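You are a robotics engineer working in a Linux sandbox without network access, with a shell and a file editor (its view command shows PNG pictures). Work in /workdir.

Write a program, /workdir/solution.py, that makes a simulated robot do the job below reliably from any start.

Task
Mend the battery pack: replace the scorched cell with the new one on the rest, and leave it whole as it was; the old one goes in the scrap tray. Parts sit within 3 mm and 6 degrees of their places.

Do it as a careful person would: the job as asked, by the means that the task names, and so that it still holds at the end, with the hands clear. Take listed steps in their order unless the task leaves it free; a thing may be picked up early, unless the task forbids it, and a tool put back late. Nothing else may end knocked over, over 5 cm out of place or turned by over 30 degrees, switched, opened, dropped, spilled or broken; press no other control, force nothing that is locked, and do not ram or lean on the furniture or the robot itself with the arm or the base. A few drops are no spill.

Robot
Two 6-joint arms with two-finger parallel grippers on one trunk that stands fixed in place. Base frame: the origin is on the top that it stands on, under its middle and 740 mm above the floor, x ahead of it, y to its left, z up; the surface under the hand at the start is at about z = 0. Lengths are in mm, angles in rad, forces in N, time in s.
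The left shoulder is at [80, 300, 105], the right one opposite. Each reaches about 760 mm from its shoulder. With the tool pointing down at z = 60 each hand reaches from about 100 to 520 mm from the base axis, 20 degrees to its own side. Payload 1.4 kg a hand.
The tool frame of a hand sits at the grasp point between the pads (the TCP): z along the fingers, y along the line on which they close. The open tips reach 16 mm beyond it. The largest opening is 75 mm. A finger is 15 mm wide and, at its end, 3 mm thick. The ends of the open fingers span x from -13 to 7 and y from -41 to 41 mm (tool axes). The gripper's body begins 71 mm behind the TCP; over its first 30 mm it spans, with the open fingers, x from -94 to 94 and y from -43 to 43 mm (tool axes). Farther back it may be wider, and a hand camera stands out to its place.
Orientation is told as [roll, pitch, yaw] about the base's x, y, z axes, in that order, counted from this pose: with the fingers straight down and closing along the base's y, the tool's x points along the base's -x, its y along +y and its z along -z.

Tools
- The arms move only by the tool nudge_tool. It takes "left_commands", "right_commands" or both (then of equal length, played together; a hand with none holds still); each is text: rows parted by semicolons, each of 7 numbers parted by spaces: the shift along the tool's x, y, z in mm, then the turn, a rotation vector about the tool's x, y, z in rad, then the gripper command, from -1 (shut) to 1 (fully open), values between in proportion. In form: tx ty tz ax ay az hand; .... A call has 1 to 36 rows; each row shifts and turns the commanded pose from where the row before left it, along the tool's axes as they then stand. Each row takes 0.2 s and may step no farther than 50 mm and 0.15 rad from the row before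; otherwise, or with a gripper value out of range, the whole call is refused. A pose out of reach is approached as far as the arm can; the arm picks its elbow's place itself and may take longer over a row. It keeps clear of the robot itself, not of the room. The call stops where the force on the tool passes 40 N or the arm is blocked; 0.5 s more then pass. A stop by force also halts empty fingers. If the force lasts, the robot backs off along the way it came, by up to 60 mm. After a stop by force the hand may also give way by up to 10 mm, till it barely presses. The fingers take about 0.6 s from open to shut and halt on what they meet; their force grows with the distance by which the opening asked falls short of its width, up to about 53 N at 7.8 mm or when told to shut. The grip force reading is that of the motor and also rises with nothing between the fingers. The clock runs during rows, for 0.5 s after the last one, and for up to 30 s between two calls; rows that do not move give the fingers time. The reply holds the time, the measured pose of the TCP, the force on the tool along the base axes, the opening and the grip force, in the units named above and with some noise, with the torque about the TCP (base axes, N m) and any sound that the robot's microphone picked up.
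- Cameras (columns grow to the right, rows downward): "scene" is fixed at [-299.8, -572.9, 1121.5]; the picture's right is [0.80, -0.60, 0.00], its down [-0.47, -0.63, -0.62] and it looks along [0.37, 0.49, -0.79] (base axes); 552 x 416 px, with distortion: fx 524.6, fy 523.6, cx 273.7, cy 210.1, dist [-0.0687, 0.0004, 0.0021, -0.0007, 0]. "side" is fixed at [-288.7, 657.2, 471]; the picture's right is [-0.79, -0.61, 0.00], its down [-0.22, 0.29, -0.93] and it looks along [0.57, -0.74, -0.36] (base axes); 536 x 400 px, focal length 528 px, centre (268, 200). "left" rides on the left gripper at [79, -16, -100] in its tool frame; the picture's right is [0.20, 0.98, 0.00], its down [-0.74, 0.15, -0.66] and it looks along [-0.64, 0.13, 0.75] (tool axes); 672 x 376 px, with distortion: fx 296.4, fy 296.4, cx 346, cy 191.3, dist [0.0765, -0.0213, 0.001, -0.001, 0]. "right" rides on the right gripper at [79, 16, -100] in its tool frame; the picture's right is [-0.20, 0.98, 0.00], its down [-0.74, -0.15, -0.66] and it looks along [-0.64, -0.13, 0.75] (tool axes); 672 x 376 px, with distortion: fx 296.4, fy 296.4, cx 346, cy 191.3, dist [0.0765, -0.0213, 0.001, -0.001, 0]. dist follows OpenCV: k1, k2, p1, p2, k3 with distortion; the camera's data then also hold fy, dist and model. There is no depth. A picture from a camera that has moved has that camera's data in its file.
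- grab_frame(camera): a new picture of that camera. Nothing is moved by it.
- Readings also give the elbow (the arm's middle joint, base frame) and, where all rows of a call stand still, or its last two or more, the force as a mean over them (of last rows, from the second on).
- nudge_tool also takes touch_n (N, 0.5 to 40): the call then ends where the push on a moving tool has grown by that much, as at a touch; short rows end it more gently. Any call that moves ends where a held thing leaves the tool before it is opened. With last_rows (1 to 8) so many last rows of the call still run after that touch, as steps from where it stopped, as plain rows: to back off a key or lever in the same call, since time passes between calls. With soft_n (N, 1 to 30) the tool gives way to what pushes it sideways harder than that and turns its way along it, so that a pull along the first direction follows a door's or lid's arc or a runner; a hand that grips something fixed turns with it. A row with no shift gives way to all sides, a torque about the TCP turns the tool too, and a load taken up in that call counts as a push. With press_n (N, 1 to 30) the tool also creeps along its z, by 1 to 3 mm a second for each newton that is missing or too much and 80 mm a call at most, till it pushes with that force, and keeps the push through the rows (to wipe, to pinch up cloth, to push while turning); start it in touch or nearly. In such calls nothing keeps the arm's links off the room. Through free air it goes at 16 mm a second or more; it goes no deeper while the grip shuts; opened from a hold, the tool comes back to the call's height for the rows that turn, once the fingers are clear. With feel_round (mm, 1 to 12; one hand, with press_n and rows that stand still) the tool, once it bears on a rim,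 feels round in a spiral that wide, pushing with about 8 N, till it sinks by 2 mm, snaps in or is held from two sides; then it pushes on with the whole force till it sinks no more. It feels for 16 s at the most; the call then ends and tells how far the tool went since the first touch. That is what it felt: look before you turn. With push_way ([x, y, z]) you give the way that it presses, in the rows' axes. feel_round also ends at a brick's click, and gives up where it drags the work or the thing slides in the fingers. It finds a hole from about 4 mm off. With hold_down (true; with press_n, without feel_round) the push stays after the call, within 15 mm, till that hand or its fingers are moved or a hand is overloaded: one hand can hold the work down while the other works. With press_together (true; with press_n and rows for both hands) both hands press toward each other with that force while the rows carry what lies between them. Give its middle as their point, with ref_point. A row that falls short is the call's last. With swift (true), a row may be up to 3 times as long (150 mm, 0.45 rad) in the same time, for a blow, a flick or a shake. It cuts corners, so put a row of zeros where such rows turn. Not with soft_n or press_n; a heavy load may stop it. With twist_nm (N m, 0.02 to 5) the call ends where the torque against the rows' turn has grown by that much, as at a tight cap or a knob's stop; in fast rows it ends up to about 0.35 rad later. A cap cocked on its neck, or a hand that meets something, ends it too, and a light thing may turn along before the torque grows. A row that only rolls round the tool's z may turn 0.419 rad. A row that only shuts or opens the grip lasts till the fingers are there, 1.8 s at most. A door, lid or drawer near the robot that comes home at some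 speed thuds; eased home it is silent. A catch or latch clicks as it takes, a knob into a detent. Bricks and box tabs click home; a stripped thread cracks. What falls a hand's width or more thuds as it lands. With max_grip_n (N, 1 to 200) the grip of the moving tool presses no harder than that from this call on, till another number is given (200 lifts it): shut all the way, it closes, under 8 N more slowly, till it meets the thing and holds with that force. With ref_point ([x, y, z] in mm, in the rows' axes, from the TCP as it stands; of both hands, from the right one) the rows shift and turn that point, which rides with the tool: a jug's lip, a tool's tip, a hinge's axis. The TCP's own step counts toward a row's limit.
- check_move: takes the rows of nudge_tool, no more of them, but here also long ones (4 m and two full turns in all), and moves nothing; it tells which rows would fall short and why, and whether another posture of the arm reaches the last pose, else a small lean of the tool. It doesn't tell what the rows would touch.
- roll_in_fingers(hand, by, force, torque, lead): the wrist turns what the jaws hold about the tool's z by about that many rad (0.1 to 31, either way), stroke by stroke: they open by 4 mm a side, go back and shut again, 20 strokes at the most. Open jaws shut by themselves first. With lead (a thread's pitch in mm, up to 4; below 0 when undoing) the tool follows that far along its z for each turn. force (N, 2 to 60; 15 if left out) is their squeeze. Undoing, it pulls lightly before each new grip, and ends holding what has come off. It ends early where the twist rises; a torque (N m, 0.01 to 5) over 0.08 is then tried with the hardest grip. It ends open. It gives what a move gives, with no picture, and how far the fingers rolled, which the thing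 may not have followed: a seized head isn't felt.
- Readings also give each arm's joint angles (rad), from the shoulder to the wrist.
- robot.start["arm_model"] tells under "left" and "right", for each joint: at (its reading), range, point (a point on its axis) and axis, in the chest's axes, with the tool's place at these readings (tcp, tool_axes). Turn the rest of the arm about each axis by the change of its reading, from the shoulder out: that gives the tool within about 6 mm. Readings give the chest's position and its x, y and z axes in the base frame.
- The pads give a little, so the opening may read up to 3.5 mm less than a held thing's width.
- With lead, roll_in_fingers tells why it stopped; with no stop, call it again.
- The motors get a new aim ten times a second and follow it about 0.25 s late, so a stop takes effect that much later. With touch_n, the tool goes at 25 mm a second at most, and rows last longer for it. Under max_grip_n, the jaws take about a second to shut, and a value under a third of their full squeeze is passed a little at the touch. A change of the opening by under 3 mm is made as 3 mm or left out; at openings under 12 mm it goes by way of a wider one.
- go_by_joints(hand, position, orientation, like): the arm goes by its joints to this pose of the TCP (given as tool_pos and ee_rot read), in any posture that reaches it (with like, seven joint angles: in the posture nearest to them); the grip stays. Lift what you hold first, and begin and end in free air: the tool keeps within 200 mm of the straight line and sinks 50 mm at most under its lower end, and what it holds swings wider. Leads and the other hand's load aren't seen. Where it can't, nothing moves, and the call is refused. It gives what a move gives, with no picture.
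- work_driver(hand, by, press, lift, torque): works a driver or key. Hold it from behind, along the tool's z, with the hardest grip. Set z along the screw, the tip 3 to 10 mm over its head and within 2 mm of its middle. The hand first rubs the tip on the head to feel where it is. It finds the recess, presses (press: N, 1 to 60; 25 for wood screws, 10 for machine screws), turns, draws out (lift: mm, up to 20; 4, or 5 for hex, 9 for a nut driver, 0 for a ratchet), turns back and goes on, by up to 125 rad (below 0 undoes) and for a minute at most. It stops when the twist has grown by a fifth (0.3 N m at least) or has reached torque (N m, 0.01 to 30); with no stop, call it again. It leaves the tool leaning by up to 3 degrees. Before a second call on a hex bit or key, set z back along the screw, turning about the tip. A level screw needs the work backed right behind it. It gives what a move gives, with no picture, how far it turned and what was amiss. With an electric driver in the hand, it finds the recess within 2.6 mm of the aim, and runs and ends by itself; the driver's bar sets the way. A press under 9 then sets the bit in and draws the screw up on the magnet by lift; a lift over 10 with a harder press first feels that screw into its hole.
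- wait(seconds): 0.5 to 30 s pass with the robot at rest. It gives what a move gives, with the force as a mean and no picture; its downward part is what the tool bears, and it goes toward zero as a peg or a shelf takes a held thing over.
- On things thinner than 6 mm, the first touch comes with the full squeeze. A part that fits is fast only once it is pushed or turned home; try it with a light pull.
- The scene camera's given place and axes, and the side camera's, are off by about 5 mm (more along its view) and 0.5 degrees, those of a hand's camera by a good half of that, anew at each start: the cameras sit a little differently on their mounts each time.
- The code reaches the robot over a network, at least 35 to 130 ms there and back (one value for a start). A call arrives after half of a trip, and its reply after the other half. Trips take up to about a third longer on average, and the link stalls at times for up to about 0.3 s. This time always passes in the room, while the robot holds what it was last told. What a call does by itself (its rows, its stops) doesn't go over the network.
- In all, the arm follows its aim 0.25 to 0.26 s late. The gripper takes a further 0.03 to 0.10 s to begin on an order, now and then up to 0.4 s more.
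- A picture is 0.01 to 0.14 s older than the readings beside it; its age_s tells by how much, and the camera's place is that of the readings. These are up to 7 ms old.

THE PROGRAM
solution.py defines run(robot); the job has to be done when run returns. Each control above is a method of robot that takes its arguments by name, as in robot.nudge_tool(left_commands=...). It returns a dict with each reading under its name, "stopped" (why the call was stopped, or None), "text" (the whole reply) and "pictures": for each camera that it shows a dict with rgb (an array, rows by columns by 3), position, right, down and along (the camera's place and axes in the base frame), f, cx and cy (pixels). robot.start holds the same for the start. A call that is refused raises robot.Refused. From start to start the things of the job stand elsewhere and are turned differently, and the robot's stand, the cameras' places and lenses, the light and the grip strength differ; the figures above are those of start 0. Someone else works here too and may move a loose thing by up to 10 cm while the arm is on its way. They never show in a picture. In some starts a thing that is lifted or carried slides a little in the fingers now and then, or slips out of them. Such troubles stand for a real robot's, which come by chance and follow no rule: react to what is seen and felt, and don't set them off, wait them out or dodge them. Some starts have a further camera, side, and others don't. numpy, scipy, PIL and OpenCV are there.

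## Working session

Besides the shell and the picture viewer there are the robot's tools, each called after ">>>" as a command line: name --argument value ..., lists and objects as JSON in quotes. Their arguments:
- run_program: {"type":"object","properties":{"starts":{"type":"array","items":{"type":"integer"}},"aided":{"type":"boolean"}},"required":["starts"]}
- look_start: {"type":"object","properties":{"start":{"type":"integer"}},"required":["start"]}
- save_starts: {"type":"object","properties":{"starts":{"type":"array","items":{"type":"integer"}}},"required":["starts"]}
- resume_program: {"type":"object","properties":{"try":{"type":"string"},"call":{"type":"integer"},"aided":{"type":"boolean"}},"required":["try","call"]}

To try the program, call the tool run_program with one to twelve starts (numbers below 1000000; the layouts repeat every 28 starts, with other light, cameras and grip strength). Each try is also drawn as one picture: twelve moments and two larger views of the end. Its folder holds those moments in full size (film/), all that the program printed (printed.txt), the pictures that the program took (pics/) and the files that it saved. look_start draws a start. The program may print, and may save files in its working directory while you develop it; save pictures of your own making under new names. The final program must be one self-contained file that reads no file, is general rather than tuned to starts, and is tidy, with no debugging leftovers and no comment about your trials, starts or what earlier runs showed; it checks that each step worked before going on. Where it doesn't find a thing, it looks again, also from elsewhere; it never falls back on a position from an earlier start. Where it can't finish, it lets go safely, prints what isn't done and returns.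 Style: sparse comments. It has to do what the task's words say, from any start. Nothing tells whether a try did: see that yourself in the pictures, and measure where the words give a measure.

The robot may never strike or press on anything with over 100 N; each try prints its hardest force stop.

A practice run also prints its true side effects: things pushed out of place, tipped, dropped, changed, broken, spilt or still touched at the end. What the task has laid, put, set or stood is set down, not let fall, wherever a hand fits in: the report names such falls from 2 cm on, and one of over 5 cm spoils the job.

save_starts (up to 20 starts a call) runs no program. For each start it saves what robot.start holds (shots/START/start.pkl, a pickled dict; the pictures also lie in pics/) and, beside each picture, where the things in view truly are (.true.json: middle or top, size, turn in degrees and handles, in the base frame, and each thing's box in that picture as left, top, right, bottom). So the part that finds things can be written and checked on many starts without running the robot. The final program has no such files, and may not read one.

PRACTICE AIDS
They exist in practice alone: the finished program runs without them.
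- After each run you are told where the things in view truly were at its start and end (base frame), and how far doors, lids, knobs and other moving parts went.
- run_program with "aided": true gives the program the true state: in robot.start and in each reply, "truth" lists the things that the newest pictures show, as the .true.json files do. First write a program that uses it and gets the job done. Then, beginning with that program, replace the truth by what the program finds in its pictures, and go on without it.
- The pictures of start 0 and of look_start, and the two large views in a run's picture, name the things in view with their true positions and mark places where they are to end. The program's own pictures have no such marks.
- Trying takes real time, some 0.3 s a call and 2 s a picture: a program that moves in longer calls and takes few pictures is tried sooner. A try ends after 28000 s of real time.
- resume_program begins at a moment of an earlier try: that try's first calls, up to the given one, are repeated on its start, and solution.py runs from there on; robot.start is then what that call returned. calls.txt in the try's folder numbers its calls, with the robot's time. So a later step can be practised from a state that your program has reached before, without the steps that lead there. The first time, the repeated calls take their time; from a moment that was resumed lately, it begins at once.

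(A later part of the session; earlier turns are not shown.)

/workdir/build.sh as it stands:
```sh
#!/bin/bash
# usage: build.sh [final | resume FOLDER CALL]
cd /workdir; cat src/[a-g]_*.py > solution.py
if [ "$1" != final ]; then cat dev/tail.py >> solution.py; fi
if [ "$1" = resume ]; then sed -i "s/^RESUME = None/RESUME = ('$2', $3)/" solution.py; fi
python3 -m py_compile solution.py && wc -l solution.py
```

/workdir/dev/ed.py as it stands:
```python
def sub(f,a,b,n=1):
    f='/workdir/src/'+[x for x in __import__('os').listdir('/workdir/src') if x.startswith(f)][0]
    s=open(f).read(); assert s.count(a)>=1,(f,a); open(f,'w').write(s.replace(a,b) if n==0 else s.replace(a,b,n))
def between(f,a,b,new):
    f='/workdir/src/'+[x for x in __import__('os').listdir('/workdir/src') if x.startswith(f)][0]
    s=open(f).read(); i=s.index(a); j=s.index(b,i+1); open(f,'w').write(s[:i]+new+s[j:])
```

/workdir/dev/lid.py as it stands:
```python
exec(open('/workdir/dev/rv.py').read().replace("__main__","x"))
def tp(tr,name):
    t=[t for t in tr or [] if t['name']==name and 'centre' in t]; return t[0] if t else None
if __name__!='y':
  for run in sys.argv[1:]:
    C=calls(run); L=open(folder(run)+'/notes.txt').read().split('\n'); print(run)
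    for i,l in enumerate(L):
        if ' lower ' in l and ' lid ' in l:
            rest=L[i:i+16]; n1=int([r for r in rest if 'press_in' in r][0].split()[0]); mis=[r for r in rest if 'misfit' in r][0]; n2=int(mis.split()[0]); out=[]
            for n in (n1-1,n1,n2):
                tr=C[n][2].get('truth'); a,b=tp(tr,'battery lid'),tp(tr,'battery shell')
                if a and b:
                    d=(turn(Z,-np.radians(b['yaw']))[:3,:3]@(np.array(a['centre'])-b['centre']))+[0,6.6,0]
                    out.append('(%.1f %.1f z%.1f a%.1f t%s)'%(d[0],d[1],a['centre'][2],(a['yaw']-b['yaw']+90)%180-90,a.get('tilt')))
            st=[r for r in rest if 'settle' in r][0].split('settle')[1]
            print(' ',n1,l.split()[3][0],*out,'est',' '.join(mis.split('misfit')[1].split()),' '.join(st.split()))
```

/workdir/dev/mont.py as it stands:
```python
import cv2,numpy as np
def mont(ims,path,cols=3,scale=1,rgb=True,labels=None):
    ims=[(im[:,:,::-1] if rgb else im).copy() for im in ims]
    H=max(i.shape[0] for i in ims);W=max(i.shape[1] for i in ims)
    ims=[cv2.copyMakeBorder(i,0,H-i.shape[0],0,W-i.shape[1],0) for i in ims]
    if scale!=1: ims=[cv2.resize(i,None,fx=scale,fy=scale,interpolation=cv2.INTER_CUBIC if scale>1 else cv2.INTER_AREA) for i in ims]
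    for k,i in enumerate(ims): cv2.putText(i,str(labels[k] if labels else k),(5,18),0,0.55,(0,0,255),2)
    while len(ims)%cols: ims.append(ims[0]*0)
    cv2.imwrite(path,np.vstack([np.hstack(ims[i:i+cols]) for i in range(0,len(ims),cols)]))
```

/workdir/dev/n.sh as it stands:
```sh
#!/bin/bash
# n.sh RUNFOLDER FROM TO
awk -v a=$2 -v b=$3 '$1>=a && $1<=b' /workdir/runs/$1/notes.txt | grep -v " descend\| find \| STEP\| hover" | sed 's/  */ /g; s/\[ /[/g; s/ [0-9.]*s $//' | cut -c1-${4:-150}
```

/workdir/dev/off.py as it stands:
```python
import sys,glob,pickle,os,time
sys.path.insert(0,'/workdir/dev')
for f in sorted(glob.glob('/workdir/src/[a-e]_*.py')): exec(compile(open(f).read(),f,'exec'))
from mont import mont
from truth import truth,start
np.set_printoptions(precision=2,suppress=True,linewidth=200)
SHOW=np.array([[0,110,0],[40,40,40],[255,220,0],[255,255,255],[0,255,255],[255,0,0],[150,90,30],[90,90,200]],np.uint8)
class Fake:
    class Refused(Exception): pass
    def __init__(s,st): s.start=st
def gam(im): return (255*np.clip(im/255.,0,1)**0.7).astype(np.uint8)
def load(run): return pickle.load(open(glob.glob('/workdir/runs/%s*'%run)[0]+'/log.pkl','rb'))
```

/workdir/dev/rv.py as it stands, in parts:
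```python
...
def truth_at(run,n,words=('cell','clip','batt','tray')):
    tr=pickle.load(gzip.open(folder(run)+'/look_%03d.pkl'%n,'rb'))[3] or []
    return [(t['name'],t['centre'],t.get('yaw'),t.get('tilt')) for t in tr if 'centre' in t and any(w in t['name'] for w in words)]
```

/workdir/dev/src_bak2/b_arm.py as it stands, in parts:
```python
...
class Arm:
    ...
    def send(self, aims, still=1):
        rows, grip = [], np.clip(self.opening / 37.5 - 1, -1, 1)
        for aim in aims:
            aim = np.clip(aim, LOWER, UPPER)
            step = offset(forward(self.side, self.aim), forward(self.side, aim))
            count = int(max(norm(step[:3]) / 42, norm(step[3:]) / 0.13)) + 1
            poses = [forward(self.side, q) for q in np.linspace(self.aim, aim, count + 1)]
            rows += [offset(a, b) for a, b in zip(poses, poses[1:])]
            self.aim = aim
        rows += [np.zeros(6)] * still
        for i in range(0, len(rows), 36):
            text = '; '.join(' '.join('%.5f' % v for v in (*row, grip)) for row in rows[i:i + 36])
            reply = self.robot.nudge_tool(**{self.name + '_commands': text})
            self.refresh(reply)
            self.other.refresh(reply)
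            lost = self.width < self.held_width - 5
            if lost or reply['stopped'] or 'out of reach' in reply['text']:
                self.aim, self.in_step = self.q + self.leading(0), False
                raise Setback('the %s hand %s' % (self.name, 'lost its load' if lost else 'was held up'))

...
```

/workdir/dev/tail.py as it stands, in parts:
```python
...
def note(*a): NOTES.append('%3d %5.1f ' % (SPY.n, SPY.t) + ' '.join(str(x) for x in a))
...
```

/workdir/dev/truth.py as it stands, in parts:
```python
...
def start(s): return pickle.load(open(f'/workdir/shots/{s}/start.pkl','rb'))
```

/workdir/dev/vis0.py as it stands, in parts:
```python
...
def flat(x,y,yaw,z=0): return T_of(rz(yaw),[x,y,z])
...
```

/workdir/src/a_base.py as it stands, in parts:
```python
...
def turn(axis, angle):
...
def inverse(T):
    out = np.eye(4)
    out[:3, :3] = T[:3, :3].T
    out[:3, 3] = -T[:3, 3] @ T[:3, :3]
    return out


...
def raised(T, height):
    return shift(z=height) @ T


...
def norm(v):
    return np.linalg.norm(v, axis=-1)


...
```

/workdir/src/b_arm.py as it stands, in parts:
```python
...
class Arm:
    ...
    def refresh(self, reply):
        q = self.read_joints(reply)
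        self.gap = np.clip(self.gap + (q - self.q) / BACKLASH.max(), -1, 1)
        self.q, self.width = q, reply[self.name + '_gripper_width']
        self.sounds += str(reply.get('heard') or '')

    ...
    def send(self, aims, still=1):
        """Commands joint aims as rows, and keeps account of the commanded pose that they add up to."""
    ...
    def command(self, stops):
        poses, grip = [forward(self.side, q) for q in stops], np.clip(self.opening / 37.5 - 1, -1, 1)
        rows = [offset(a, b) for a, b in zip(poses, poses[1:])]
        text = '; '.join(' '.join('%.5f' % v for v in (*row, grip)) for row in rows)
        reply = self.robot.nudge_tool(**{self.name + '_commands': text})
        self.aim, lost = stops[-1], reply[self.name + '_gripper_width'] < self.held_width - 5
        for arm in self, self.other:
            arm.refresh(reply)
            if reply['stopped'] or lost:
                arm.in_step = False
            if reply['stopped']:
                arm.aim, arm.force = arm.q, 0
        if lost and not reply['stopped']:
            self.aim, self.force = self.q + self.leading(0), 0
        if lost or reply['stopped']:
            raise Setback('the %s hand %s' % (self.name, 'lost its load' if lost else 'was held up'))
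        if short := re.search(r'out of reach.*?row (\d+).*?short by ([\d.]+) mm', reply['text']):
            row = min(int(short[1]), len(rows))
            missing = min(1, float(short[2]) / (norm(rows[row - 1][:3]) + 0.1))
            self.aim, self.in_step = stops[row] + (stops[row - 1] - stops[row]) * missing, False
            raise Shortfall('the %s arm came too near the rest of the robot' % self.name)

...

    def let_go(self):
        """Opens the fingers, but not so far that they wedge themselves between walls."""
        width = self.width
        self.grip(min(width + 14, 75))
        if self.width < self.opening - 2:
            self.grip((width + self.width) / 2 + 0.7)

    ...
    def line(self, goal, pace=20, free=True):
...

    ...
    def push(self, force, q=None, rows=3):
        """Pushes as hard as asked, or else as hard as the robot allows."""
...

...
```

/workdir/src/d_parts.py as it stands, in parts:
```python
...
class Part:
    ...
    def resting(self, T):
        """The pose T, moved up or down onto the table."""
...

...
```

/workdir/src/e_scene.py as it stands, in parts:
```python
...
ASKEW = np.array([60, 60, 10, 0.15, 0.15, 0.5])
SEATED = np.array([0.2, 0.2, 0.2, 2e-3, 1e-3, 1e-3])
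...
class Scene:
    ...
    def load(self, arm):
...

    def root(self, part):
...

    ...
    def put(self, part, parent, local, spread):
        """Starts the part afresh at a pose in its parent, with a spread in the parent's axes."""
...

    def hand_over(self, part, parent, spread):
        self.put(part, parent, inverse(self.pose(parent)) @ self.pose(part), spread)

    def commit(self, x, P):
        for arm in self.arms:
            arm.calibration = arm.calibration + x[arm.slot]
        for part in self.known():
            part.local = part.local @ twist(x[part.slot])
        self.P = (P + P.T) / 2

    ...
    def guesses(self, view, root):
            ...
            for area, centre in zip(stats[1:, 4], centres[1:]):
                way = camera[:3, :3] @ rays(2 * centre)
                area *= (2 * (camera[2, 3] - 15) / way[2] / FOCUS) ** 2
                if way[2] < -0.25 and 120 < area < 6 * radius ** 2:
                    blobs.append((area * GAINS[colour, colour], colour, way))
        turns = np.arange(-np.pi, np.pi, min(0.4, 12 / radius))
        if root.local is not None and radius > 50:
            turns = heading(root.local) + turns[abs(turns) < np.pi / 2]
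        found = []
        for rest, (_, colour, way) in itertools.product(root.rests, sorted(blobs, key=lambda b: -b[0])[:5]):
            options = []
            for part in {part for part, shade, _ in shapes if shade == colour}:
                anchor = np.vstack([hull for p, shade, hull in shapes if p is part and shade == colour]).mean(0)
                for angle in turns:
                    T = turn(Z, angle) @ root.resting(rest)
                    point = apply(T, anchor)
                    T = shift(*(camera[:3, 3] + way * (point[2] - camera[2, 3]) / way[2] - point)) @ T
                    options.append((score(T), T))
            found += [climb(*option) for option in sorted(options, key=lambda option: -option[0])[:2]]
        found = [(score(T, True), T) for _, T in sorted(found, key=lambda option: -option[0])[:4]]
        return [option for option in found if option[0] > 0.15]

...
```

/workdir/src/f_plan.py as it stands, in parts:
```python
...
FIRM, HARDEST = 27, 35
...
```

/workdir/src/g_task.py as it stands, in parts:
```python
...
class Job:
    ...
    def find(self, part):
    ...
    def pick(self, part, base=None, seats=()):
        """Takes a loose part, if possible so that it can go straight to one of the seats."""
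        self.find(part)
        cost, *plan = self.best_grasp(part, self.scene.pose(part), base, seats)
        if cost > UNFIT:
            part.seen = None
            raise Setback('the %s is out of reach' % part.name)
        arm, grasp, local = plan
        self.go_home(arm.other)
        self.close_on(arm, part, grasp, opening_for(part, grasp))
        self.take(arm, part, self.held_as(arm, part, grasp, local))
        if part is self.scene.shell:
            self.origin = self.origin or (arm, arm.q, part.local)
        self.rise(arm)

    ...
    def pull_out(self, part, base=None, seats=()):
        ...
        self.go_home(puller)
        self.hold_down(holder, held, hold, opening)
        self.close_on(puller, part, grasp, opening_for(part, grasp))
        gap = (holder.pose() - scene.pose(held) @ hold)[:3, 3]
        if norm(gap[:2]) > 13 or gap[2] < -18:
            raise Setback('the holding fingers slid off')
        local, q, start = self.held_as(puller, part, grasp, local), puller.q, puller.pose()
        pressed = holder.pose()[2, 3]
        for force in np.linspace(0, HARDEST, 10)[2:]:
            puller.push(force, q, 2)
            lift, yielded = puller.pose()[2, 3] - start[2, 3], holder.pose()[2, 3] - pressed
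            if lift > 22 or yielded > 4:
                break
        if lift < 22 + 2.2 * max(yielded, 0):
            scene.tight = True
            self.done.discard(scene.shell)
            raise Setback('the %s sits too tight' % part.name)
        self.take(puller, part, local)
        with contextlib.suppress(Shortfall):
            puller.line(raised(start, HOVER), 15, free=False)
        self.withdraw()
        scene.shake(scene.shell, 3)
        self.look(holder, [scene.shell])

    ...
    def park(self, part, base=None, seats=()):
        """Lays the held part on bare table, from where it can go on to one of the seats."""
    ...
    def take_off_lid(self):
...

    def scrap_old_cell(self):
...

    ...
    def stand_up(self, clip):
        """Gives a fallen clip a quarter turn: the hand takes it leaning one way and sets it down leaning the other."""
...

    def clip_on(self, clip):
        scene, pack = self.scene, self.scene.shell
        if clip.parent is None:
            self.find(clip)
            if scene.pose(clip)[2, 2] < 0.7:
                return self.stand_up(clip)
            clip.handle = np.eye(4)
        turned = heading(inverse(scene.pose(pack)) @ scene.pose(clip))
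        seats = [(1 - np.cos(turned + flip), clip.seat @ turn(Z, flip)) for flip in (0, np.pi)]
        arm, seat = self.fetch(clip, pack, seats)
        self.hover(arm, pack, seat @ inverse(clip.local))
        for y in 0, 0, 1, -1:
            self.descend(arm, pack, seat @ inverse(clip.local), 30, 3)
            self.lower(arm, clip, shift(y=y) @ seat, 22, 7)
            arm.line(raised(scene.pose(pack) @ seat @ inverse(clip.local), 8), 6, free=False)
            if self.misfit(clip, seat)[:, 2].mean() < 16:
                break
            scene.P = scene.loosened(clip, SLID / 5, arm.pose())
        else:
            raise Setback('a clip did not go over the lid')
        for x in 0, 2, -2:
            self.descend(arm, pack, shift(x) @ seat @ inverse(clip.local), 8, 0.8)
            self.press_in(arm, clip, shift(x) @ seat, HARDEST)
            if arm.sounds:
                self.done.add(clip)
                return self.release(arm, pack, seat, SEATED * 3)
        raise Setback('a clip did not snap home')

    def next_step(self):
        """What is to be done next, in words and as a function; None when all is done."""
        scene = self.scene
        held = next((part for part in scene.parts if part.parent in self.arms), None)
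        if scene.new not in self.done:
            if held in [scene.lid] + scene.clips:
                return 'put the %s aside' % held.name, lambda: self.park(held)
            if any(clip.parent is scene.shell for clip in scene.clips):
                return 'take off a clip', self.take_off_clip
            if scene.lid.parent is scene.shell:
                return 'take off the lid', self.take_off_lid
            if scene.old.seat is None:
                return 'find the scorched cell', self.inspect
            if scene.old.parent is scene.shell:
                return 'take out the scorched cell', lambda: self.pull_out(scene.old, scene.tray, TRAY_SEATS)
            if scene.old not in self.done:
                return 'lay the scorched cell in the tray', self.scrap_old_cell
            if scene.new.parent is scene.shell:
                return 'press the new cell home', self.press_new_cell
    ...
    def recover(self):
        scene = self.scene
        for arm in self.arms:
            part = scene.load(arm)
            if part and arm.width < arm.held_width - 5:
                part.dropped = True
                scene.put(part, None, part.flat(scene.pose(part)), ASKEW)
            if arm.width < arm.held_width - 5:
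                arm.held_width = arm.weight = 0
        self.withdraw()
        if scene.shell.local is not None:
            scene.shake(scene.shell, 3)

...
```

View /workdir/v/a.png

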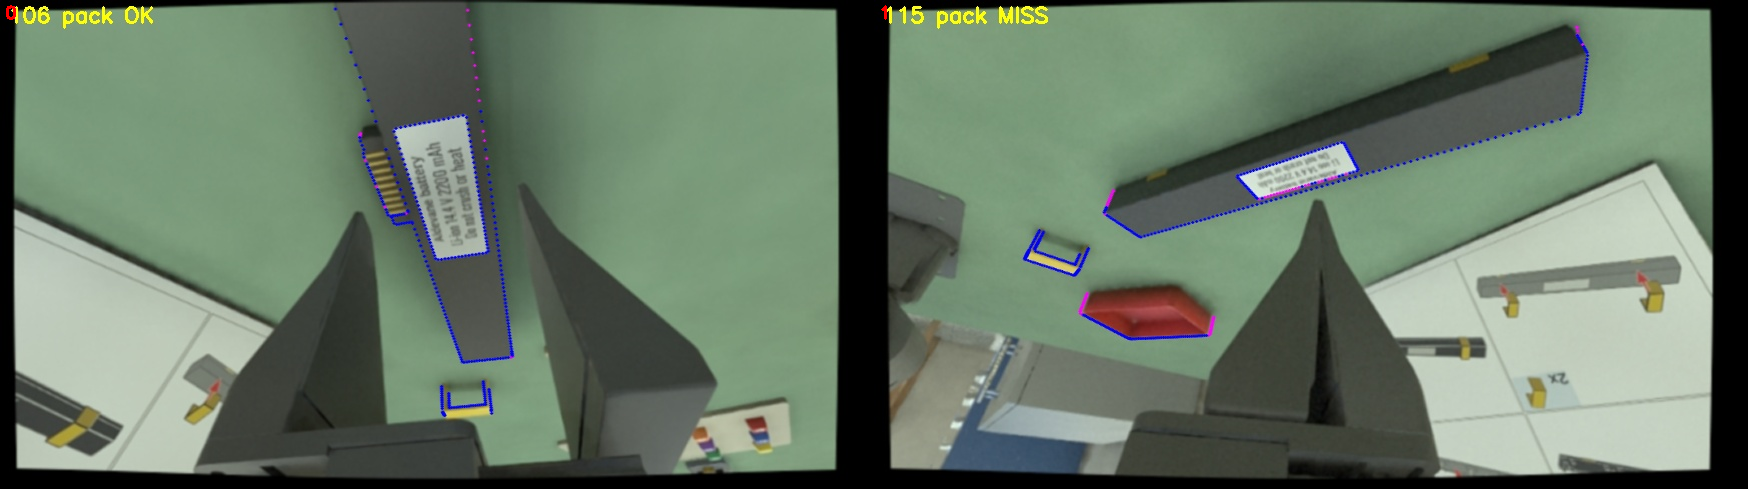

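```bash
cd /workdir; python3 - <<'E'
exec(open('/workdir/dev/ed.py').read())
sub('g','''        for force in np.linspace(0, HARDEST, 10)[2:]:
            puller.push(force, q, 2)
            lift, yielded = puller.pose()[2, 3] - start[2, 3], holder.pose()[2, 3] - pressed
            if lift > 22 or yielded > 4:
                break
''','''        try:
            for force in np.linspace(0, HARDEST, 10)[2:]:
                puller.push(force, q, 2)
                lift, yielded = puller.pose()[2, 3] - start[2, 3], holder.pose()[2, 3] - pressed
                if lift > 22 or yielded > 4:
                    break
        finally:
            if puller.emptied():
                scene.drop(part)
''')
sub('g','''            part = scene.load(arm)
            if part and arm.width < arm.held_width - 5:
                part.dropped = True
                scene.put(part, None, part.flat(scene.pose(part)), ASKEW)
            if arm.width < arm.held_width - 5:
                arm.held_width = arm.weight = 0
''','''            if arm.emptied():
                arm.held_width = arm.weight = 0
                if scene.load(arm):
                    scene.drop(scene.load(arm))
''')
sub('b','''        self.aim, lost = stops[-1], reply[self.name + '_gripper_width'] < self.held_width - 5
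        for arm in self, self.other:
            arm.refresh(reply)
''','''        self.refresh(reply)
        self.other.refresh(reply)
        self.aim, lost = stops[-1], self.emptied()
        for arm in self, self.other:
''')
sub('b','''    def let_go(self):
''','''    def emptied(self):
        return self.width < self.held_width - 5

    def let_go(self):
''')
between('e','    def hand_over(self','    def commit(self','''    def drop(self, part):
        part.dropped = True
        self.put(part, None, part.flat(self.pose(part)), ASKEW)

''')
sub('e','''        found = []
        for rest, (_, colour, way) in itertools.product(root.rests, sorted(blobs, key=lambda b: -b[0])[:5]):
''','''        found, rests = [], [root.resting(rest) for rest in root.rests]
        rests += [raised(rest, height) for rest in rests for height in (12, 24) if root.dropped and root.seat is not None]
        for rest, (_, colour, way) in itertools.product(rests, sorted(blobs, key=lambda b: -b[0])[:5]):
''')
sub('e','T = turn(Z, angle) @ root.resting(rest)','T = turn(Z, angle) @ rest')
sub('g','''    def clip_on(self, clip):
        scene, pack = self.scene, self.scene.shell
        if clip.parent is None:
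            self.find(clip)
            if scene.pose(clip)[2, 2] < 0.7:
                return self.stand_up(clip)
            clip.handle = np.eye(4)
''','''    def stands(self, clip):
        self.find(clip)
        clip.handle = np.eye(4)
        return self.scene.pose(clip)[2, 2] > 0.7

    def retrieve(self, part):
        """Goes on with a part that has slipped on its way out of the pack."""
        scene = self.scene
        if part is scene.lid:
            self.find(part)
            return self.take_off_lid()
        self.find(part)
        pose = inverse(scene.pose(scene.shell) @ part.seat) @ scene.pose(part)
        if norm(pose[:3, 3] * [1, 1, 0.5]) < 7 and abs(pose[0, 0]) > 0.97:
            scene.put(part, scene.shell, part.seat, SEATED * 3)
            part.dropped = False
        elif part is scene.old:
            self.scrap_old_cell()
        elif self.stands(part):
            self.pick(part)
        else:
            self.stand_up(part)

    def clip_on(self, clip):
        scene, pack = self.scene, self.scene.shell
        if clip.parent is None and not self.stands(clip):
            return self.stand_up(clip)
''')
sub('g','''        if part is scene.lid:
            self.find(part)
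            return self.take_off_lid()
        self.find(part)
        pose = inverse(scene.pose(scene.shell) @ part.seat) @ scene.pose(part)
        if norm(''','''        self.find(part)
        pose = inverse(scene.pose(scene.shell) @ part.seat) @ scene.pose(part)
        if part is scene.lid:
            self.take_off_lid()
        elif norm(''')
sub('g','''                return 'put the %s aside' % held.name, lambda: self.park(held)
''','''                return 'put the %s aside' % held.name, lambda: self.park(held)
            for part in [scene.lid, scene.old] + scene.clips:
                if part.dropped:
                    return 'take up the fallen %s' % part.name, lambda: self.retrieve(part)
''')
E
grep -n "hand_over" src/*.py dev/tail.py; cat dev/tail.py; grep -n "def guesses" -A3 src/e_scene.py
```

```text
# ======== debug tail
import gzip, pickle, time, copy, glob, traceback, io
RESUME = None
class Spy:
    def __init__(s, robot): s.r = robot; s.start = robot.start; s.Refused = robot.Refused; s.n = 0; s.t = 0; s.log = []; s.truth = None
    def __getattr__(s, k):
        if k.startswith('__') or k == 'r': raise AttributeError(k)
        def call(**kw):
            s.n += 1; out = getattr(s.r, k)(**kw); s.t = out.get('t', s.t)
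            if out.get('truth'): s.truth = out['truth']
            if out.get('stopped') or out.get('heard') or 'out of reach' in out['text']: note('  !', k, out.get('stopped'), out.get('heard'), 'REACH' * ('out of reach' in out['text']))
            s.log.append((s.n, k, kw, {a: b for a, b in out.items() if a not in ('pictures',)}))
            if k == 'grab_frame': s.pic = out['pictures'][kw['camera']]
            return out
        return call
NOTES = []
def note(*a): NOTES.append('%3d %5.1f ' % (SPY.n, SPY.t) + ' '.join(str(x) for x in a))
def freeze(job):
    class P(pickle.Pickler):
        def persistent_id(s, o): return 'robot' if isinstance(o, Spy) else ('view' if isinstance(o, View) else None)
        def reducer_override(s, o):
            return (str, ('CLASS' + o.__name__,)) if False else NotImplemented
    def plain(o, memo):
        if id(o) in memo: return ('ref', memo[id(o)])
        if isinstance(o, (Spy, View)): return ('x', type(o).__name__)
        if isinstance(o, (Job, Scene, Arm, Part)):
            memo[id(o)] = k = len(memo); return ('obj', k, type(o).__name__, {a: plain(b, memo) for a, b in vars(o).items() if a not in ('solids', 'hull', 'rests', 'marks', 'play', 'blur', 'depth', 'handle')})
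        if isinstance(o, (list, set, tuple)): return (type(o).__name__, [plain(x, memo) for x in o])
        if isinstance(o, dict): return ('dict', [(plain(a, memo), plain(b, memo)) for a, b in o.items()])
        return ('v', copy.deepcopy(o))
    return plain(job, {})
def thaw(data, job, robot):
    objs = {}; arms = iter(job.arms); sc = job.scene
    def which(name, d):
        if name == 'Job': return job
        if name == 'Scene': return sc
        if name == 'Arm': return job.arms[d['name'][1] == 'right']
        return next(p for p in sc.parts if p.slot == d['slot'][1])
    def un(t):
        if t[0] == 'ref': return objs[t[1]]
        if t[0] == 'x': return robot if t[1] == 'Spy' else 'view'
        if t[0] == 'obj':
            objs[t[1]] = o = which(t[2], t[3])
            for a, b in t[3].items(): setattr(o, a, un(b))
            return o
        if t[0] in ('list', 'set', 'tuple'): return {'list': list, 'set': set, 'tuple': tuple}[t[0]](un(x) for x in t[1])
        if t[0] == 'dict': return {un(a): un(b) for a, b in t[1]}
        return t[1]
    return un(data)
def overlay(S, v, sc=1.3):
    im = cv2.resize((255 * np.clip(v.rgb / 255., 0, 1) ** 0.7).astype(np.uint8), None, fx=sc, fy=sc, interpolation=cv2.INTER_CUBIC)
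    o, p, n, sd = S.edges(v, S.known(), S.zero)
    if len(o):
        pl, s = v.crossings(project(p), n, sd, 4); ok = ((abs(pl) < 1.3) & (s > .2)).any(1)
        for u, k in zip(project(p), ok): cv2.circle(im, tuple(np.round(((u + .5) * sc - .5) * 8).astype(int)), 7, (0, 0, 255) if k else (255, 0, 255), -1, cv2.LINE_AA, 3)
    return im
def vs_truth(S, truth=None, only=None):
    out = []; truth = [t for t in truth or SPY.truth or [] if 'centre' in t]
    for p, name in [(S.lid, 'battery lid'), (S.clips[0], 'lid clip'), (S.clips[1], 'lid clip'), (S.old, 'scorched cell'), (S.new, 'cell'), (S.cells[0], 'cell')]:
        ts = [t for t in truth if t['name'] == name]
        if p in S.known() and ts and (only is None or p in only):
            T = S.pose(p); t = min(ts, key=lambda t: norm(T[:3, 3] - t['centre']))
            out.append('%s(%.0f,%.0f,%.0f|%.0f)' % (p.name[:3], *(T[:3, 3] - t['centre']), (np.degrees(heading(T)) - t['yaw'] + 90) % 180 - 90))
    return ' '.join(out)
def brief(x):
    if isinstance(x, (Part, Arm)): return x.name
    if isinstance(x, np.ndarray) and x.shape == (4, 4): return 'T(%.0f,%.0f,%.0f|%.0f,t%.0f)' % (*x[:3, 3], np.degrees(heading(x)), min(np.degrees(tilt(x)), 180 - np.degrees(tilt(x))))
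    if isinstance(x, (int, float)): return '%.4g' % x
    return '.'
def traced(cls, name, after=None):
    f = getattr(cls, name)
    def g(s, *a, **k):
        if not after: note(name, *map(brief, a))
        out = f(s, *a, **k)
        if after: after(s, out, *a)
        return out
    setattr(cls, name, g)
def instrument():
    for n in 'survey find inspect hover descend close_on release pick hold_down pull_out lay_down park lower press_in recover withdraw check_new_cell stand_up check_tray'.split():
        if hasattr(Job, n): traced(Job, n)
    traced(Job, 'misfit', lambda s, out, *a: note('  misfit', out.ravel().round(1)))
    traced(Arm, 'settle', lambda s, out, goal, *a: note('  settle', out, (s.pose() - goal)[:3, 3].round(1), np.degrees(offset(goal, s.pose())[3:]).round(1)))
    traced(Arm, 'push', lambda s, out, f, *a: note('  push', s.name[0], round(f), s.pose()[:3, 3].round(1), 'F', np.round(SPY.log[-1][3][s.name + '_force']), 'other z %.1f' % s.other.pose()[2, 3], np.round(SPY.log[-1][3][s.other.name + '_force'])))
    traced(Arm, 'grip', lambda s, out, o: note('  grip', s.name[0], round(o), s.width))
    look, step, accept = Job.look, Job.next_step, Scene.accept
    Q = []
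    def acc(s, view, fitted, P):
        if not any(isinstance(k, Arm) for k in fitted[2]): Q.append('%s %.2f' % ('+'.join(k.name[:4] for k in s.parts if k in fitted[2]), fitted[2].get(None, 0)))
        return accept(s, view, fitted, P)
    def look2(s, arm, wanted=(), pictures=None):
        n = SPY.n + (pictures is None)
        pictures = pictures or s.robot.grab_frame(camera=arm.name)['pictures']
        pickle.dump((freeze(s), arm.name, pictures[arm.name], SPY.truth), gzip.open('look_%03d.pkl' % n, 'wb', 1))
        S = s.scene; Q.clear(); root = S.root(wanted[0]) if wanted else S.shell; rel = lambda: inverse(arm.pose()) @ S.pose(root) if root.local is not None else np.eye(4)
        before = rel(); t = time.process_time(); v = look(s, arm, wanted, pictures); d = offset(before, rel())
        note('  look', arm.name[0], root.name, 'OK' if root.seen is v else 'MISS', d[:3].round(1), np.degrees(d[3:]).round(1), '; '.join(Q), '%.1fs' % (time.process_time() - t), vs_truth(S, None, [S.load(arm), root] + [S.lid if S.lid.parent is S.shell else S.cells[0]] * (root is S.shell)))
        if S.known():
            im = overlay(S, v); cv2.putText(im, '%d %s %s' % (n, root.name, 'OK' if root.seen is v else 'MISS'), (8, 22), 0, .7, (255, 255, 0), 2); cv2.imwrite('ov_%03d.jpg' % n, im[..., ::-1])
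        return v
    def step2(s):
        out = step(s); note('STEP', out and out[0]); pickle.dump(freeze(s), gzip.open('step_%03d.pkl' % SPY.n, 'wb', 1)); return out
    Job.look, Job.next_step, Scene.accept = look2, step2, acc
    init = Setback.__init__
    Setback.__init__ = lambda s, *a: (note('SETBACK', *a), init(s, *a))[1]
def run(robot):
    global SPY
    np.set_printoptions(precision=2, suppress=True, linewidth=200)
    SPY = Spy(robot); instrument()
    try:
        if RESUME:
            folder, SPY.n = RESUME; SPY.start = pickle.load(open('/workdir/runs/%s/start.pkl' % folder, 'rb'))
            job = Job(SPY); thaw(pickle.load(gzip.open('/workdir/runs/%s/step_%03d.pkl' % RESUME, 'rb')), job, SPY)
            pickle.dump(SPY.start, open('start.pkl', 'wb')); job.work()
        else:
            pickle.dump(robot.start, open('start.pkl', 'wb')); Job(SPY).run()
    except Exception:
        print(traceback.format_exc()[-900:])
    finally:
        open('notes.txt', 'w').write('\n'.join(NOTES) + '\n'); pickle.dump(SPY.log, open('calls.pkl', 'wb'))
260:    def guesses(self, view, root):
261-        """Poses on the table at which the thing covers a blob of its colours well, the best first."""
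262-        camera = self.camera(view)
263-        to_camera, colours = inverse(camera), view.colours[::2, ::2].copy()
```

```bash
cd /workdir; python3 - <<'E'
exec(open('/workdir/dev/ed.py').read())
sub('e','for height in (12, 24) if root.dropped and root.seat is not None]','for height in (12, 24) if root.dropped]')
t=open('dev/tail.py').read()
t=t.replace("RESUME = None\n","RESUME = None\nSLIPS = True\n")
t=t.replace("def run(robot):\n    global SPY","""def slip_hook():
    take, seen = Job.take, set()
    def take2(s, arm, part, local):
        take(s, arm, part, local); key = (id(part), s.scene.new in s.done)
        if key not in seen and part is not s.scene.shell:
            seen.add(key); note('LET FALL', part.name)
            if s.scene.pose(part)[2, 3] < 30: arm.line(raised(arm.pose(), 25), 12, free=False)
            arm.opening = min(arm.width + 14, 75); arm.send([], still=3); arm.opening = 0; arm.send([], still=4)
    Job.take = take2
def run(robot):
    global SPY
    if SLIPS: slip_hook()""")
t=t.replace("check_new_cell stand_up","check_new_cell retrieve stand_up")
open('dev/tail.py','w').write(t)
E
./build.sh; grep -n "Job(\|\.run(" dev/p2.py | head -3; timeout 500 python3 dev/p2.py "[1]" 2>&1 | tail -3 | cut -c1-200
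```

```text
2039 solution.py
49:    RNG=np.random.default_rng(s+(int(sys.argv[2]) if len(sys.argv)>2 else 0)); S=fake(s); J=Job(Fake(start(s))); J.scene,J.arms=S,S.arms; LOG.clear(); ROWS[0]=0; t=time.time()
The pack is mended.
1 85s cpu, 266s moving pac:r(-0) >275,10|90 pressr(-9,-3) @13 -35N cli:l(+32) 27N >375,270|90 pressl(+9,-3) @-13 -35N cli:r(-32) 26N >155,-130|112 lid:l(+0) >435,350|157 [path 0.6s 0.4] pressl(+19,-0)
```

>>> run_program --starts '[1009,1011,1012,1014]' --aided true

```text
start 1009: the program ran to its end; ended at 1170 s after 544 calls; force stops 0; side effects: none; picture: runs/039_start1009/film.png
truly, at the start (base frame, mm): battery shell middle [221.0, -15.0, 8.0], turned -35.0 degrees; cell middle [72.0, 129.0, 9.0], turned 25.0 degrees; battery lid middle [217.0, -20.0, 15.0], turned -35.0 degrees; lid clip middle [132.0, 39.0, 15.0], turned -35.0 degrees; lid clip middle [303.0, -79.0, 15.0], turned -35.0 degrees; scrap tray top [286.0, -288.0, 4.0], turned -125.0 degrees; scrap tray middle [286.0, -288.0, 14.0], turned -125.0 degrees; rest middle [270.0, 260.0, 7.0], turned -90.0 degrees; leaflet middle [523.0, -34.0, 133.0], turned -89.0 degrees; orange keycap middle [231.0, 522.0, 12.0], turned -90.0 degrees; switch plate middle [350.0, 580.0, 16.0], turned -90.0 degrees; thumb nut middle [290.0, 580.0, 12.0], turned 0.0 degrees; keycap board middle [265.0, 580.0, 7.0], turned -90.0 degrees; red keycap middle [173.0, 522.0, 12.0], turned -90.0 degrees; purple keycap middle [231.0, 580.0, 12.0], turned -90.0 degrees; blue keycap middle [173.0, 580.0, 12.0], turned -90.0 degrees
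truly, at the end (base frame, mm): battery shell middle [221.0, -16.0, 8.0], turned -35.0 degrees; cell middle [245.0, -41.0, 12.0], turned -34.0 degrees; battery lid middle [217.0, -21.0, 15.0], turned -35.0 degrees; lid clip middle [132.0, 38.0, 15.0], turned 145.0 degrees; lid clip middle [303.0, -80.0, 15.0], turned -34.0 degrees; scorched cell middle [285.0, -293.0, 13.0], turned -152.0 degrees; scrap tray top [286.0, -288.0, 4.0], turned -125.0 degrees; rest middle [265.0, 264.0, 7.0], turned -93.0 degrees
Could not take off a clip this time: the right hand lost its load.
Could not take up the fallen clip this time: the clip has to be reached another way.
Could not take up the fallen clip this time: the clip is not where it was.
Could not take off a clip this time: the left hand lost its load.
Could not take up the fallen clip this time: the fingers did not get round the clip.
Could not take off the lid this time: the right hand lost its load.
Could not take out the scorched cell this time: the right hand lost its load.
Could not take up the fallen scorched cell this time: the scorched cell has to be reached another way.
Could not put in the new cell this time: the left hand lost its load.
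Could not put on the lid this time: the right hand lost its load.
Could not put on a clip this time: the right hand lost its load.
Could not put on a clip this time: the fingers did not get round the clip.
Could not put on a clip this time: the clip has to be reached another way.
Could not put on a clip this time: the right hand lost its load.
The pack is mended.

start 1011: the program ran to its end; ended at 1013 s after 506 calls; force stops 0; side effects: none; picture: runs/039_start1011/film.png
truly, at the start (base frame, mm): battery shell middle [251.0, -122.0, 8.0], turned -3.0 degrees; cell middle [179.0, 66.0, 9.0], turned -69.0 degrees; battery lid middle [250.0, -128.0, 15.0], turned -3.0 degrees; lid clip middle [146.0, -122.0, 15.0], turned -3.0 degrees; lid clip middle [354.0, -134.0, 15.0], turned -3.0 degrees; scrap tray top [494.0, -271.0, 4.0], turned -65.0 degrees; scrap tray middle [494.0, -271.0, 14.0], turned -65.0 degrees; leaflet middle [483.0, 53.0, 133.0], turned -44.0 degrees; rest middle [78.0, 92.0, 7.0], turned -45.0 degrees
truly, at the end (base frame, mm): battery shell middle [251.0, -122.0, 8.0], turned -4.0 degrees; cell middle [284.0, -131.0, 12.0], turned -4.0 degrees; battery lid middle [250.0, -129.0, 15.0], turned -4.0 degrees; lid clip middle [146.0, -122.0, 15.0], turned -3.0 degrees; lid clip middle [354.0, -136.0, 15.0], turned -3.0 degrees; scorched cell middle [493.0, -273.0, 13.0], turned -35.0 degrees; scrap tray top [494.0, -271.0, 4.0], turned -65.0 degrees
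Could not take off a clip this time: the left hand lost its load.
Could not take up the fallen clip this time: the clip has moved.
Could not take up the fallen clip this time: the clip has moved.
Could not take off a clip this time: the right hand lost its load.
Could not take off the lid this time: the right hand lost its load.
Could not take out the scorched cell this time: the left hand lost its load.
Could not put in the new cell this time: the left hand lost its load.
Could not put on the lid this time: the right hand lost its load.
Could not put on a clip this time: the right hand lost its load.
Could not put on a clip this time: the clip has to be reached another way.
Could not put on a clip this time: the clip has to be reached another way.
Could not put on a clip this time: the clip is not where it was.
Could not put on a clip this time: the left hand lost its load.
The pack is mended.

start 1012: the program ran to its end; ended at 1194 s after 665 calls; force stops 0; side effects: none; picture: runs/039_start1012/film.png
truly, at the start (base frame, mm): battery shell middle [304.0, -145.0, 8.0], turned -73.0 degrees; cell middle [433.0, 94.0, 9.0], turned 151.0 degrees; battery lid middle [298.0, -147.0, 15.0], turned -73.0 degrees; lid clip middle [267.0, -48.0, 15.0], turned -73.0 degrees; lid clip middle [329.0, -246.0, 15.0], turned -73.0 degrees; scrap tray top [333.0, -389.0, 4.0], turned 152.0 degrees; orange keycap middle [331.0, 322.0, 12.0], turned -90.0 degrees; thumb nut middle [390.0, 380.0, 12.0], turned 0.0 degrees; switch plate middle [450.0, 380.0, 16.0], turned -90.0 degrees; keycap board middle [365.0, 380.0, 7.0], turned -90.0 degrees; purple keycap middle [331.0, 380.0, 12.0], turned -90.0 degrees; scrap tray middle [333.0, -389.0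, 14.0], turned 152.0 degrees; red keycap middle [273.0, 322.0, 12.0], turned -90.0 degrees; leaflet middle [586.0, -301.0, 133.0], turned -102.0 degrees; blue keycap middle [273.0, 380.0, 12.0], turned -90.0 degrees; green keycap middle [331.0, 438.0, 12.0], turned -90.0 degrees
truly, at the end (base frame, mm): battery shell middle [303.0, -144.0, 8.0], turned -72.0 degrees; cell middle [307.0, -180.0, 12.0], turned -72.0 degrees; battery lid middle [297.0, -146.0, 15.0], turned -72.0 degrees; lid clip middle [266.0, -47.0, 15.0], turned -72.0 degrees; lid clip middle [328.0, -245.0, 15.0], turned -71.0 degrees; scorched cell middle [331.0, -389.0, 13.0], turned 61.0 degrees; scrap tray top [333.0, -389.0, 4.0], turned 152.0 degrees; red keycap middle [273.0, 322.0, 12.0], turned -90.0 degrees; orange keycap middle [331.0, 322.0, 12.0], turned -90.0 degrees; blue keycap middle [273.0, 380.0, 12.0], turned -90.0 degrees; purple keycap middle [331.0, 380.0, 12.0], turned -90.0 degrees; scrap tray middle [333.0, -389.0, 14.0], turned 152.0 degrees
Could not take off a clip this time: the left hand lost its load.
Could not take off a clip this time: the right hand lost its load.
Could not take off the lid this time: the right hand lost its load.
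Could not take out the scorched cell this time: the right hand lost its load.
Could not put in the new cell this time: the fingers did not get round the new cell.
Could not put in the new cell this time: the left hand lost its load.
Could not put in the new cell this time: the fingers did not get round the new cell.
Could not put on the lid this time: the right hand lost its load.
Could not put on the lid this time: the left arm came too near the rest of the robot.
Could not put on the lid this time: the lid did not go on.
Could not put on the lid this time: the lid did not go on.
Could not put on the lid this time: the lid did not go on.
Could not put on a clip this time: the right hand lost its load.
Could not put on a clip this time: a clip did not snap home.
Could not put on a clip this time: the left hand lost its load.
The pack is mended.

start 1014: the program ran to its end; ended at 297 s after 124 calls; force stops 0; side effects: none; picture: runs/039_start1014/film.png
truly, at the start (base frame, mm): battery shell middle [250.0, -195.0, 8.0], turned -87.0 degrees; cell middle [236.0, 154.0, 9.0], turned -81.0 degrees; battery lid middle [243.0, -195.0, 15.0], turned -87.0 degrees; lid clip middle [237.0, -91.0, 15.0], turned -87.0 degrees; lid clip middle [249.0, -299.0, 15.0], turned -87.0 degrees; scrap tray top [369.0, -66.0, 4.0], turned 4.0 degrees; orange keycap middle [281.0, 472.0, 12.0], turned -90.0 degrees; scrap tray middle [369.0, -66.0, 14.0], turned 4.0 degrees; switch plate middle [400.0, 530.0, 16.0], turned -90.0 degrees; thumb nut middle [340.0, 530.0, 12.0], turned 0.0 degrees; red keycap middle [223.0, 472.0, 12.0], turned -90.0 degrees; keycap board middle [315.0, 530.0, 7.0], turned -90.0 degrees; purple keycap middle [281.0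, 530.0, 12.0], turned -90.0 degrees; blue keycap middle [223.0, 530.0, 12.0], turned -90.0 degrees; leaflet middle [591.0, -34.0, 133.0], turned -89.0 degrees; green keycap middle [281.0, 588.0, 12.0], turned -90.0 degrees
truly, at the end (base frame, mm): 
Could not take off a clip this time: the left hand lost its load.
Could not take off a clip this time: the right hand lost its load.
Could not take up the fallen clip this time: the clip is out of reach.
Could not take up the fallen clip this time: the clip is out of reach.
Could not take up the fallen clip this time: the clip is out of reach.
Could not take up the fallen clip this time: the clip is out of reach.
Could not take up the fallen clip this time: the clip is out of reach.
Could not take up the fallen clip this time: the clip is out of reach.
Could not take up the fallen clip this time: the clip is out of reach.
Not done: take up the fallen clip, and all that follows.
```

```bash
cd /workdir; sed -i 's/^SLIPS = True/SLIPS = False/' dev/tail.py; ./build.sh; N=$(grep "out of reach" runs/039_start1014/notes.txt | head -1 | awk '{print $1}'); dev/n.sh 039_start1014 $((N-8)) $((N+4)) 170; python3 - <<E
exec(open('/workdir/dev/rv.py').read().replace("__main__","x"))
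print(truth_at('039_start1014',$N))
E
python3 dev/rv.py 039_start1014 "[$N]"; python3 dev/lid.py 039_start1012 2>&1 | head -12 | cut -c1-220
```

```text
2039 solution.py
104 263.3 SETBACK the right hand lost its load
104 263.3 recover
104 263.3 withdraw
108 268.5 retrieve clip
111 280.1 look r clip OK [18.1 46.4 -4.2] [-9.3 9.5 138.7] conn+lid 0.93; scra 0.85; clip 0.69 0.7s cli(65,7,-51|-41)
111 280.1 pick clip
111 280.1 SETBACK the clip is out of reach
111 280.1 recover
111 280.1 withdraw
111 280.1 retrieve clip
113 282.5 look r clip OK [0.6 0.9 -0.1] [2.6 8. -0.7] lid 0.98; scra 0.91; clip 0.64 0.3s cli(65,7,-51|-41)
113 282.5 pick clip
113 282.5 SETBACK the clip is out of reach
113 282.5 recover
113 282.5 withdraw
113 282.5 retrieve clip
115 284.3 look r clip OK [-0.1 -0.6 -0.5] [-0.1 0.1 0.1] lid 0.98; scra 0.92; clip 0.56 0.3s cli(65,7,-51|-40)
115 284.3 pick clip
115 284.3 SETBACK the clip is out of reach
115 284.3 recover
115 284.3 withdraw
115 284.3 retrieve clip
[('battery shell', [208.0, -36.0, 8.0], -68.0, 0), ('cell', [236.0, 154.0, 9.0], -81.0, 0), ('battery lid', [202.0, -39.0, 15.0], -68.0, 0), ('lid clip', [319.0, 82.0, 13.0], -91.0, 0), ('lid clip', [242.0, -109.0, 62.0], -69.0, 12), ('scrap tray', [369.0, -66.0, 14.0], 4.0, 0)]
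039_start1012
  368 r (-2.1 4.2 z33.0 a0.0 t2) (-0.6 2.5 z24.0 a0.0 t0) (-0.0 1.2 z24.0 a-1.0 t0) est [ 0.7 -1.6 5.6 0.7 -2.2 8.8] True [ 0.1 0.1 -0.6] [-0.2 -0. -0. ]
  385 r (-0.4 0.3 z34.0 a-1.0 t2) (0.2 -1.0 z24.0 a-1.0 t0) (0.2 -1.0 z20.0 a-1.0 t2) est [ 0.4 0.8 6.2 0.3 -0. -0.1] True [ 0.2 -0.1 0.3] [-0.2 0.1 0. ]
  399 r (-4.1 1.8 z34.0 a1.0 t1) (-3.5 0.5 z25.0 a1.0 t0) (-0.0 1.2 z20.0 a1.0 t2) est [ 0.5 -0.9 6.5 0.4 -2.2 0.2] True [-0.2 0.3 0.3] [0. 0.2 0. ]
  412 r (0.9 0.8 z34.0 a-1.0 t2) (2.4 -0.8 z25.0 a-1.0 t0) (0.5 -0.1 z18.0 a0.0 t1) est [ 0.4 -1.1 0.5 0.4 -0.6 2.3] True [-0. -0.4 0.1] [ 0. -0. -0.]
```

View /workdir/v/a.png

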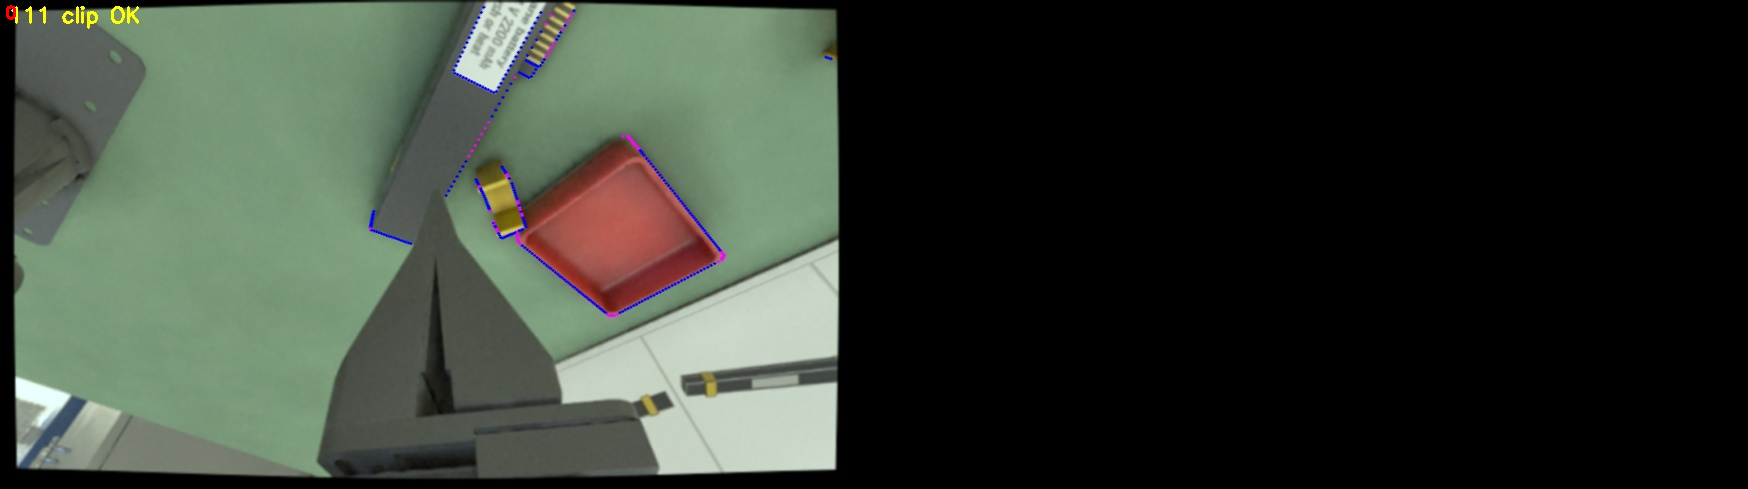

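```bash
cd /workdir; for d in runs/03[6-9]_start*; do echo -n "$(basename $d | sed 's/_start/:/') $(grep -c 'lid did not go on' $d/notes.txt)/$(grep -c 'clip did not' $d/notes.txt)/$(grep -c 'not home' $d/notes.txt)  "; done; echo; python3 dev/lid.py $(cd runs; ls -d 03[789]_start*) 2>&1 | grep -v "^0" | sed 's/True.*//; s/False.*//' | cut -c1-130 | awk '{print}' | head -40; dev/n.sh 039_start1012 376 386 150
```

```text
036:10 7/0/0  036:14 5/0/0  036:15 0/0/0  036:16 0/0/0  036:17 0/0/1  036:18 0/0/0  036:19 8/0/0  036:5 0/0/0  037:19 1/0/0  037:20 0/0/1  037:22 0/0/0  037:23 0/0/0  037:24 0/0/0  037:25 0/0/0  037:26 0/0/0  037:27 0/0/0  038:1008 0/0/0  038:1009 0/0/0  038:1010 0/0/0  038:1028 0/0/0  038:1031 0/0/0  038:23 0/0/0  039:1009 0/0/0  039:1011 0/0/0  039:1012 3/1/0  039:1014 0/0/0  
  223 l (0.9 -1.4 z33.0 a0.0 t2) (0.4 -0.1 z21.0 a0.0 t2) (0.4 -0.1 z19.0 a0.0 t1) est [ 0.3 1.5 0.7 0.2 -1.2 4.7] 
  238 l (-1.3 -1.5 z33.0 a0.0 t1) (-0.5 0.3 z18.0 a0.0 t2) (-0.5 0.3 z18.0 a0.0 t1) est [ 1.1 0.1 2.3 1.1 -0.1 1.8] 
  223 l (3.6 0.3 z33.0 a0.0 t2) (0.1 0.9 z20.0 a0.0 t1) (0.8 0.2 z15.0 a0.0 t1) est [ 0.3 -0.4 -0.7 0.2 0.8 0.4] 
  208 l (1.2 1.7 z34.0 a0.0 t2) (-0.1 1.2 z19.0 a0.0 t1) (0.4 -0.1 z15.0 a0.0 t1) est [-0.5 -0.6 -0.6 -0.5 0.7 -0.6] 
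  201 l (3.1 1.4 z33.0 a-1.0 t2) (-0.3 -1.0 z18.0 a0.0 t1) (0.3 0.3 z15.0 a0.0 t0) est [-0.3 -0.3 -0.1 -0.3 0. -0.2] 
  199 r (-2.2 1.0 z34.0 a0.0 t1) (0.5 -0.1 z19.0 a0.0 t1) (0.5 -0.1 z15.0 a0.0 t0) est [ 0.8 0.4 -1.1 0.8 -0.6 -0.8] 
  209 l (3.0 0.6 z33.0 a0.0 t2) (-0.0 -0.4 z19.0 a0.0 t1) (1.0 -0.4 z15.0 a0.0 t0) est [-0.2 -1.5 -0.4 -0.2 1.1 -0.7] 
  207 l (0.7 1.7 z33.0 a0.0 t1) (-0.0 -0.5 z23.0 a0.0 t1) (-1.4 -0.5 z15.0 a0.0 t0) est [-1.4 -1.2 0.6 -1.4 0. -0.2] 
  202 r (-1.3 -0.5 z33.0 a0.0 t2) (0.9 -0.6 z24.0 a0.0 t0) (0.5 0.3 z15.0 a0.0 t0) est [ 0.5 1. -1.1 0.5 -0.3 -1.2] 
  196 r (-1.9 2.0 z33.0 a0.0 t2) (0.5 -0.1 z20.0 a0.0 t1) (-0.4 0.3 z15.0 a0.0 t0) est [-0.4 0.4 -0.5 -0.4 -0.3 -1.2] 
  215 l (-3.5 1.7 z33.0 a0.0 t2) (0.7 0.2 z19.0 a0.0 t1) (0.7 0.2 z19.0 a0.0 t1) est [-0.4 0.3 3.4 -0.4 -0.7 1.7] 
  234 l (2.1 0.6 z34.0 a0.0 t2) (0.1 -0.4 z23.0 a0.0 t0) (-0.9 -0.4 z15.0 a0.0 t0) est [-0.1 -0.7 -1. -0.1 0.4 -0.9] 
  241 l (1.1 0.6 z34.0 a0.0 t2) (0.1 -0.4 z20.0 a0.0 t0) (0.1 -0.4 z15.0 a0.0 t0) est [-0.2 -0.3 -3.3 -0.2 0.4 -1.7] 
  333 l (3.0 2.5 z32.0 a0.0 t2) (-0.2 -0.1 z19.0 a0.0 t1) (-0.2 -0.1 z15.0 a0.0 t0) est [-0.7 -0.5 -0.7 -0.7 -0.8 -0.2] 
  319 r (0.0 -1.4 z33.0 a0.0 t1) (0.0 0.6 z20.0 a0.0 t3) (1.0 -1.4 z16.0 a0.0 t3) est [ 0.5 -0.2 -2.5 0.4 -1.8 1.3] 
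  368 r (-2.1 4.2 z33.0 a0.0 t2) (-0.6 2.5 z24.0 a0.0 t0) (-0.0 1.2 z24.0 a-1.0 t0) est [ 0.7 -1.6 5.6 0.7 -2.2 8.8] 
  385 r (-0.4 0.3 z34.0 a-1.0 t2) (0.2 -1.0 z24.0 a-1.0 t0) (0.2 -1.0 z20.0 a-1.0 t2) est [ 0.4 0.8 6.2 0.3 -0. -0.1] 
  399 r (-4.1 1.8 z34.0 a1.0 t1) (-3.5 0.5 z25.0 a1.0 t0) (-0.0 1.2 z20.0 a1.0 t2) est [ 0.5 -0.9 6.5 0.4 -2.2 0.2] 
  412 r (0.9 0.8 z34.0 a-1.0 t2) (2.4 -0.8 z25.0 a-1.0 t0) (0.5 -0.1 z18.0 a0.0 t1) est [ 0.4 -1.1 0.5 0.4 -0.6 2.3] 
376 776.1 look r pack OK [-0.8 -0.4 0.2] [-0.1 -0. -0.3] lid 0.93; pack+conn+cell+cell+new 0.71; clip 1.00 0.3s lid(-14,2,-0|-0) cel(-14,2,0|-0)
377 778.5 lower right lid T(0,1,16|0,t0) 8 10
384 786.1 settle True [0.2 -0.1 0.3] [-0.2 0.1 0. ]
385 787.9 press_in right lid T(0,2,16|0,t0) 8
```

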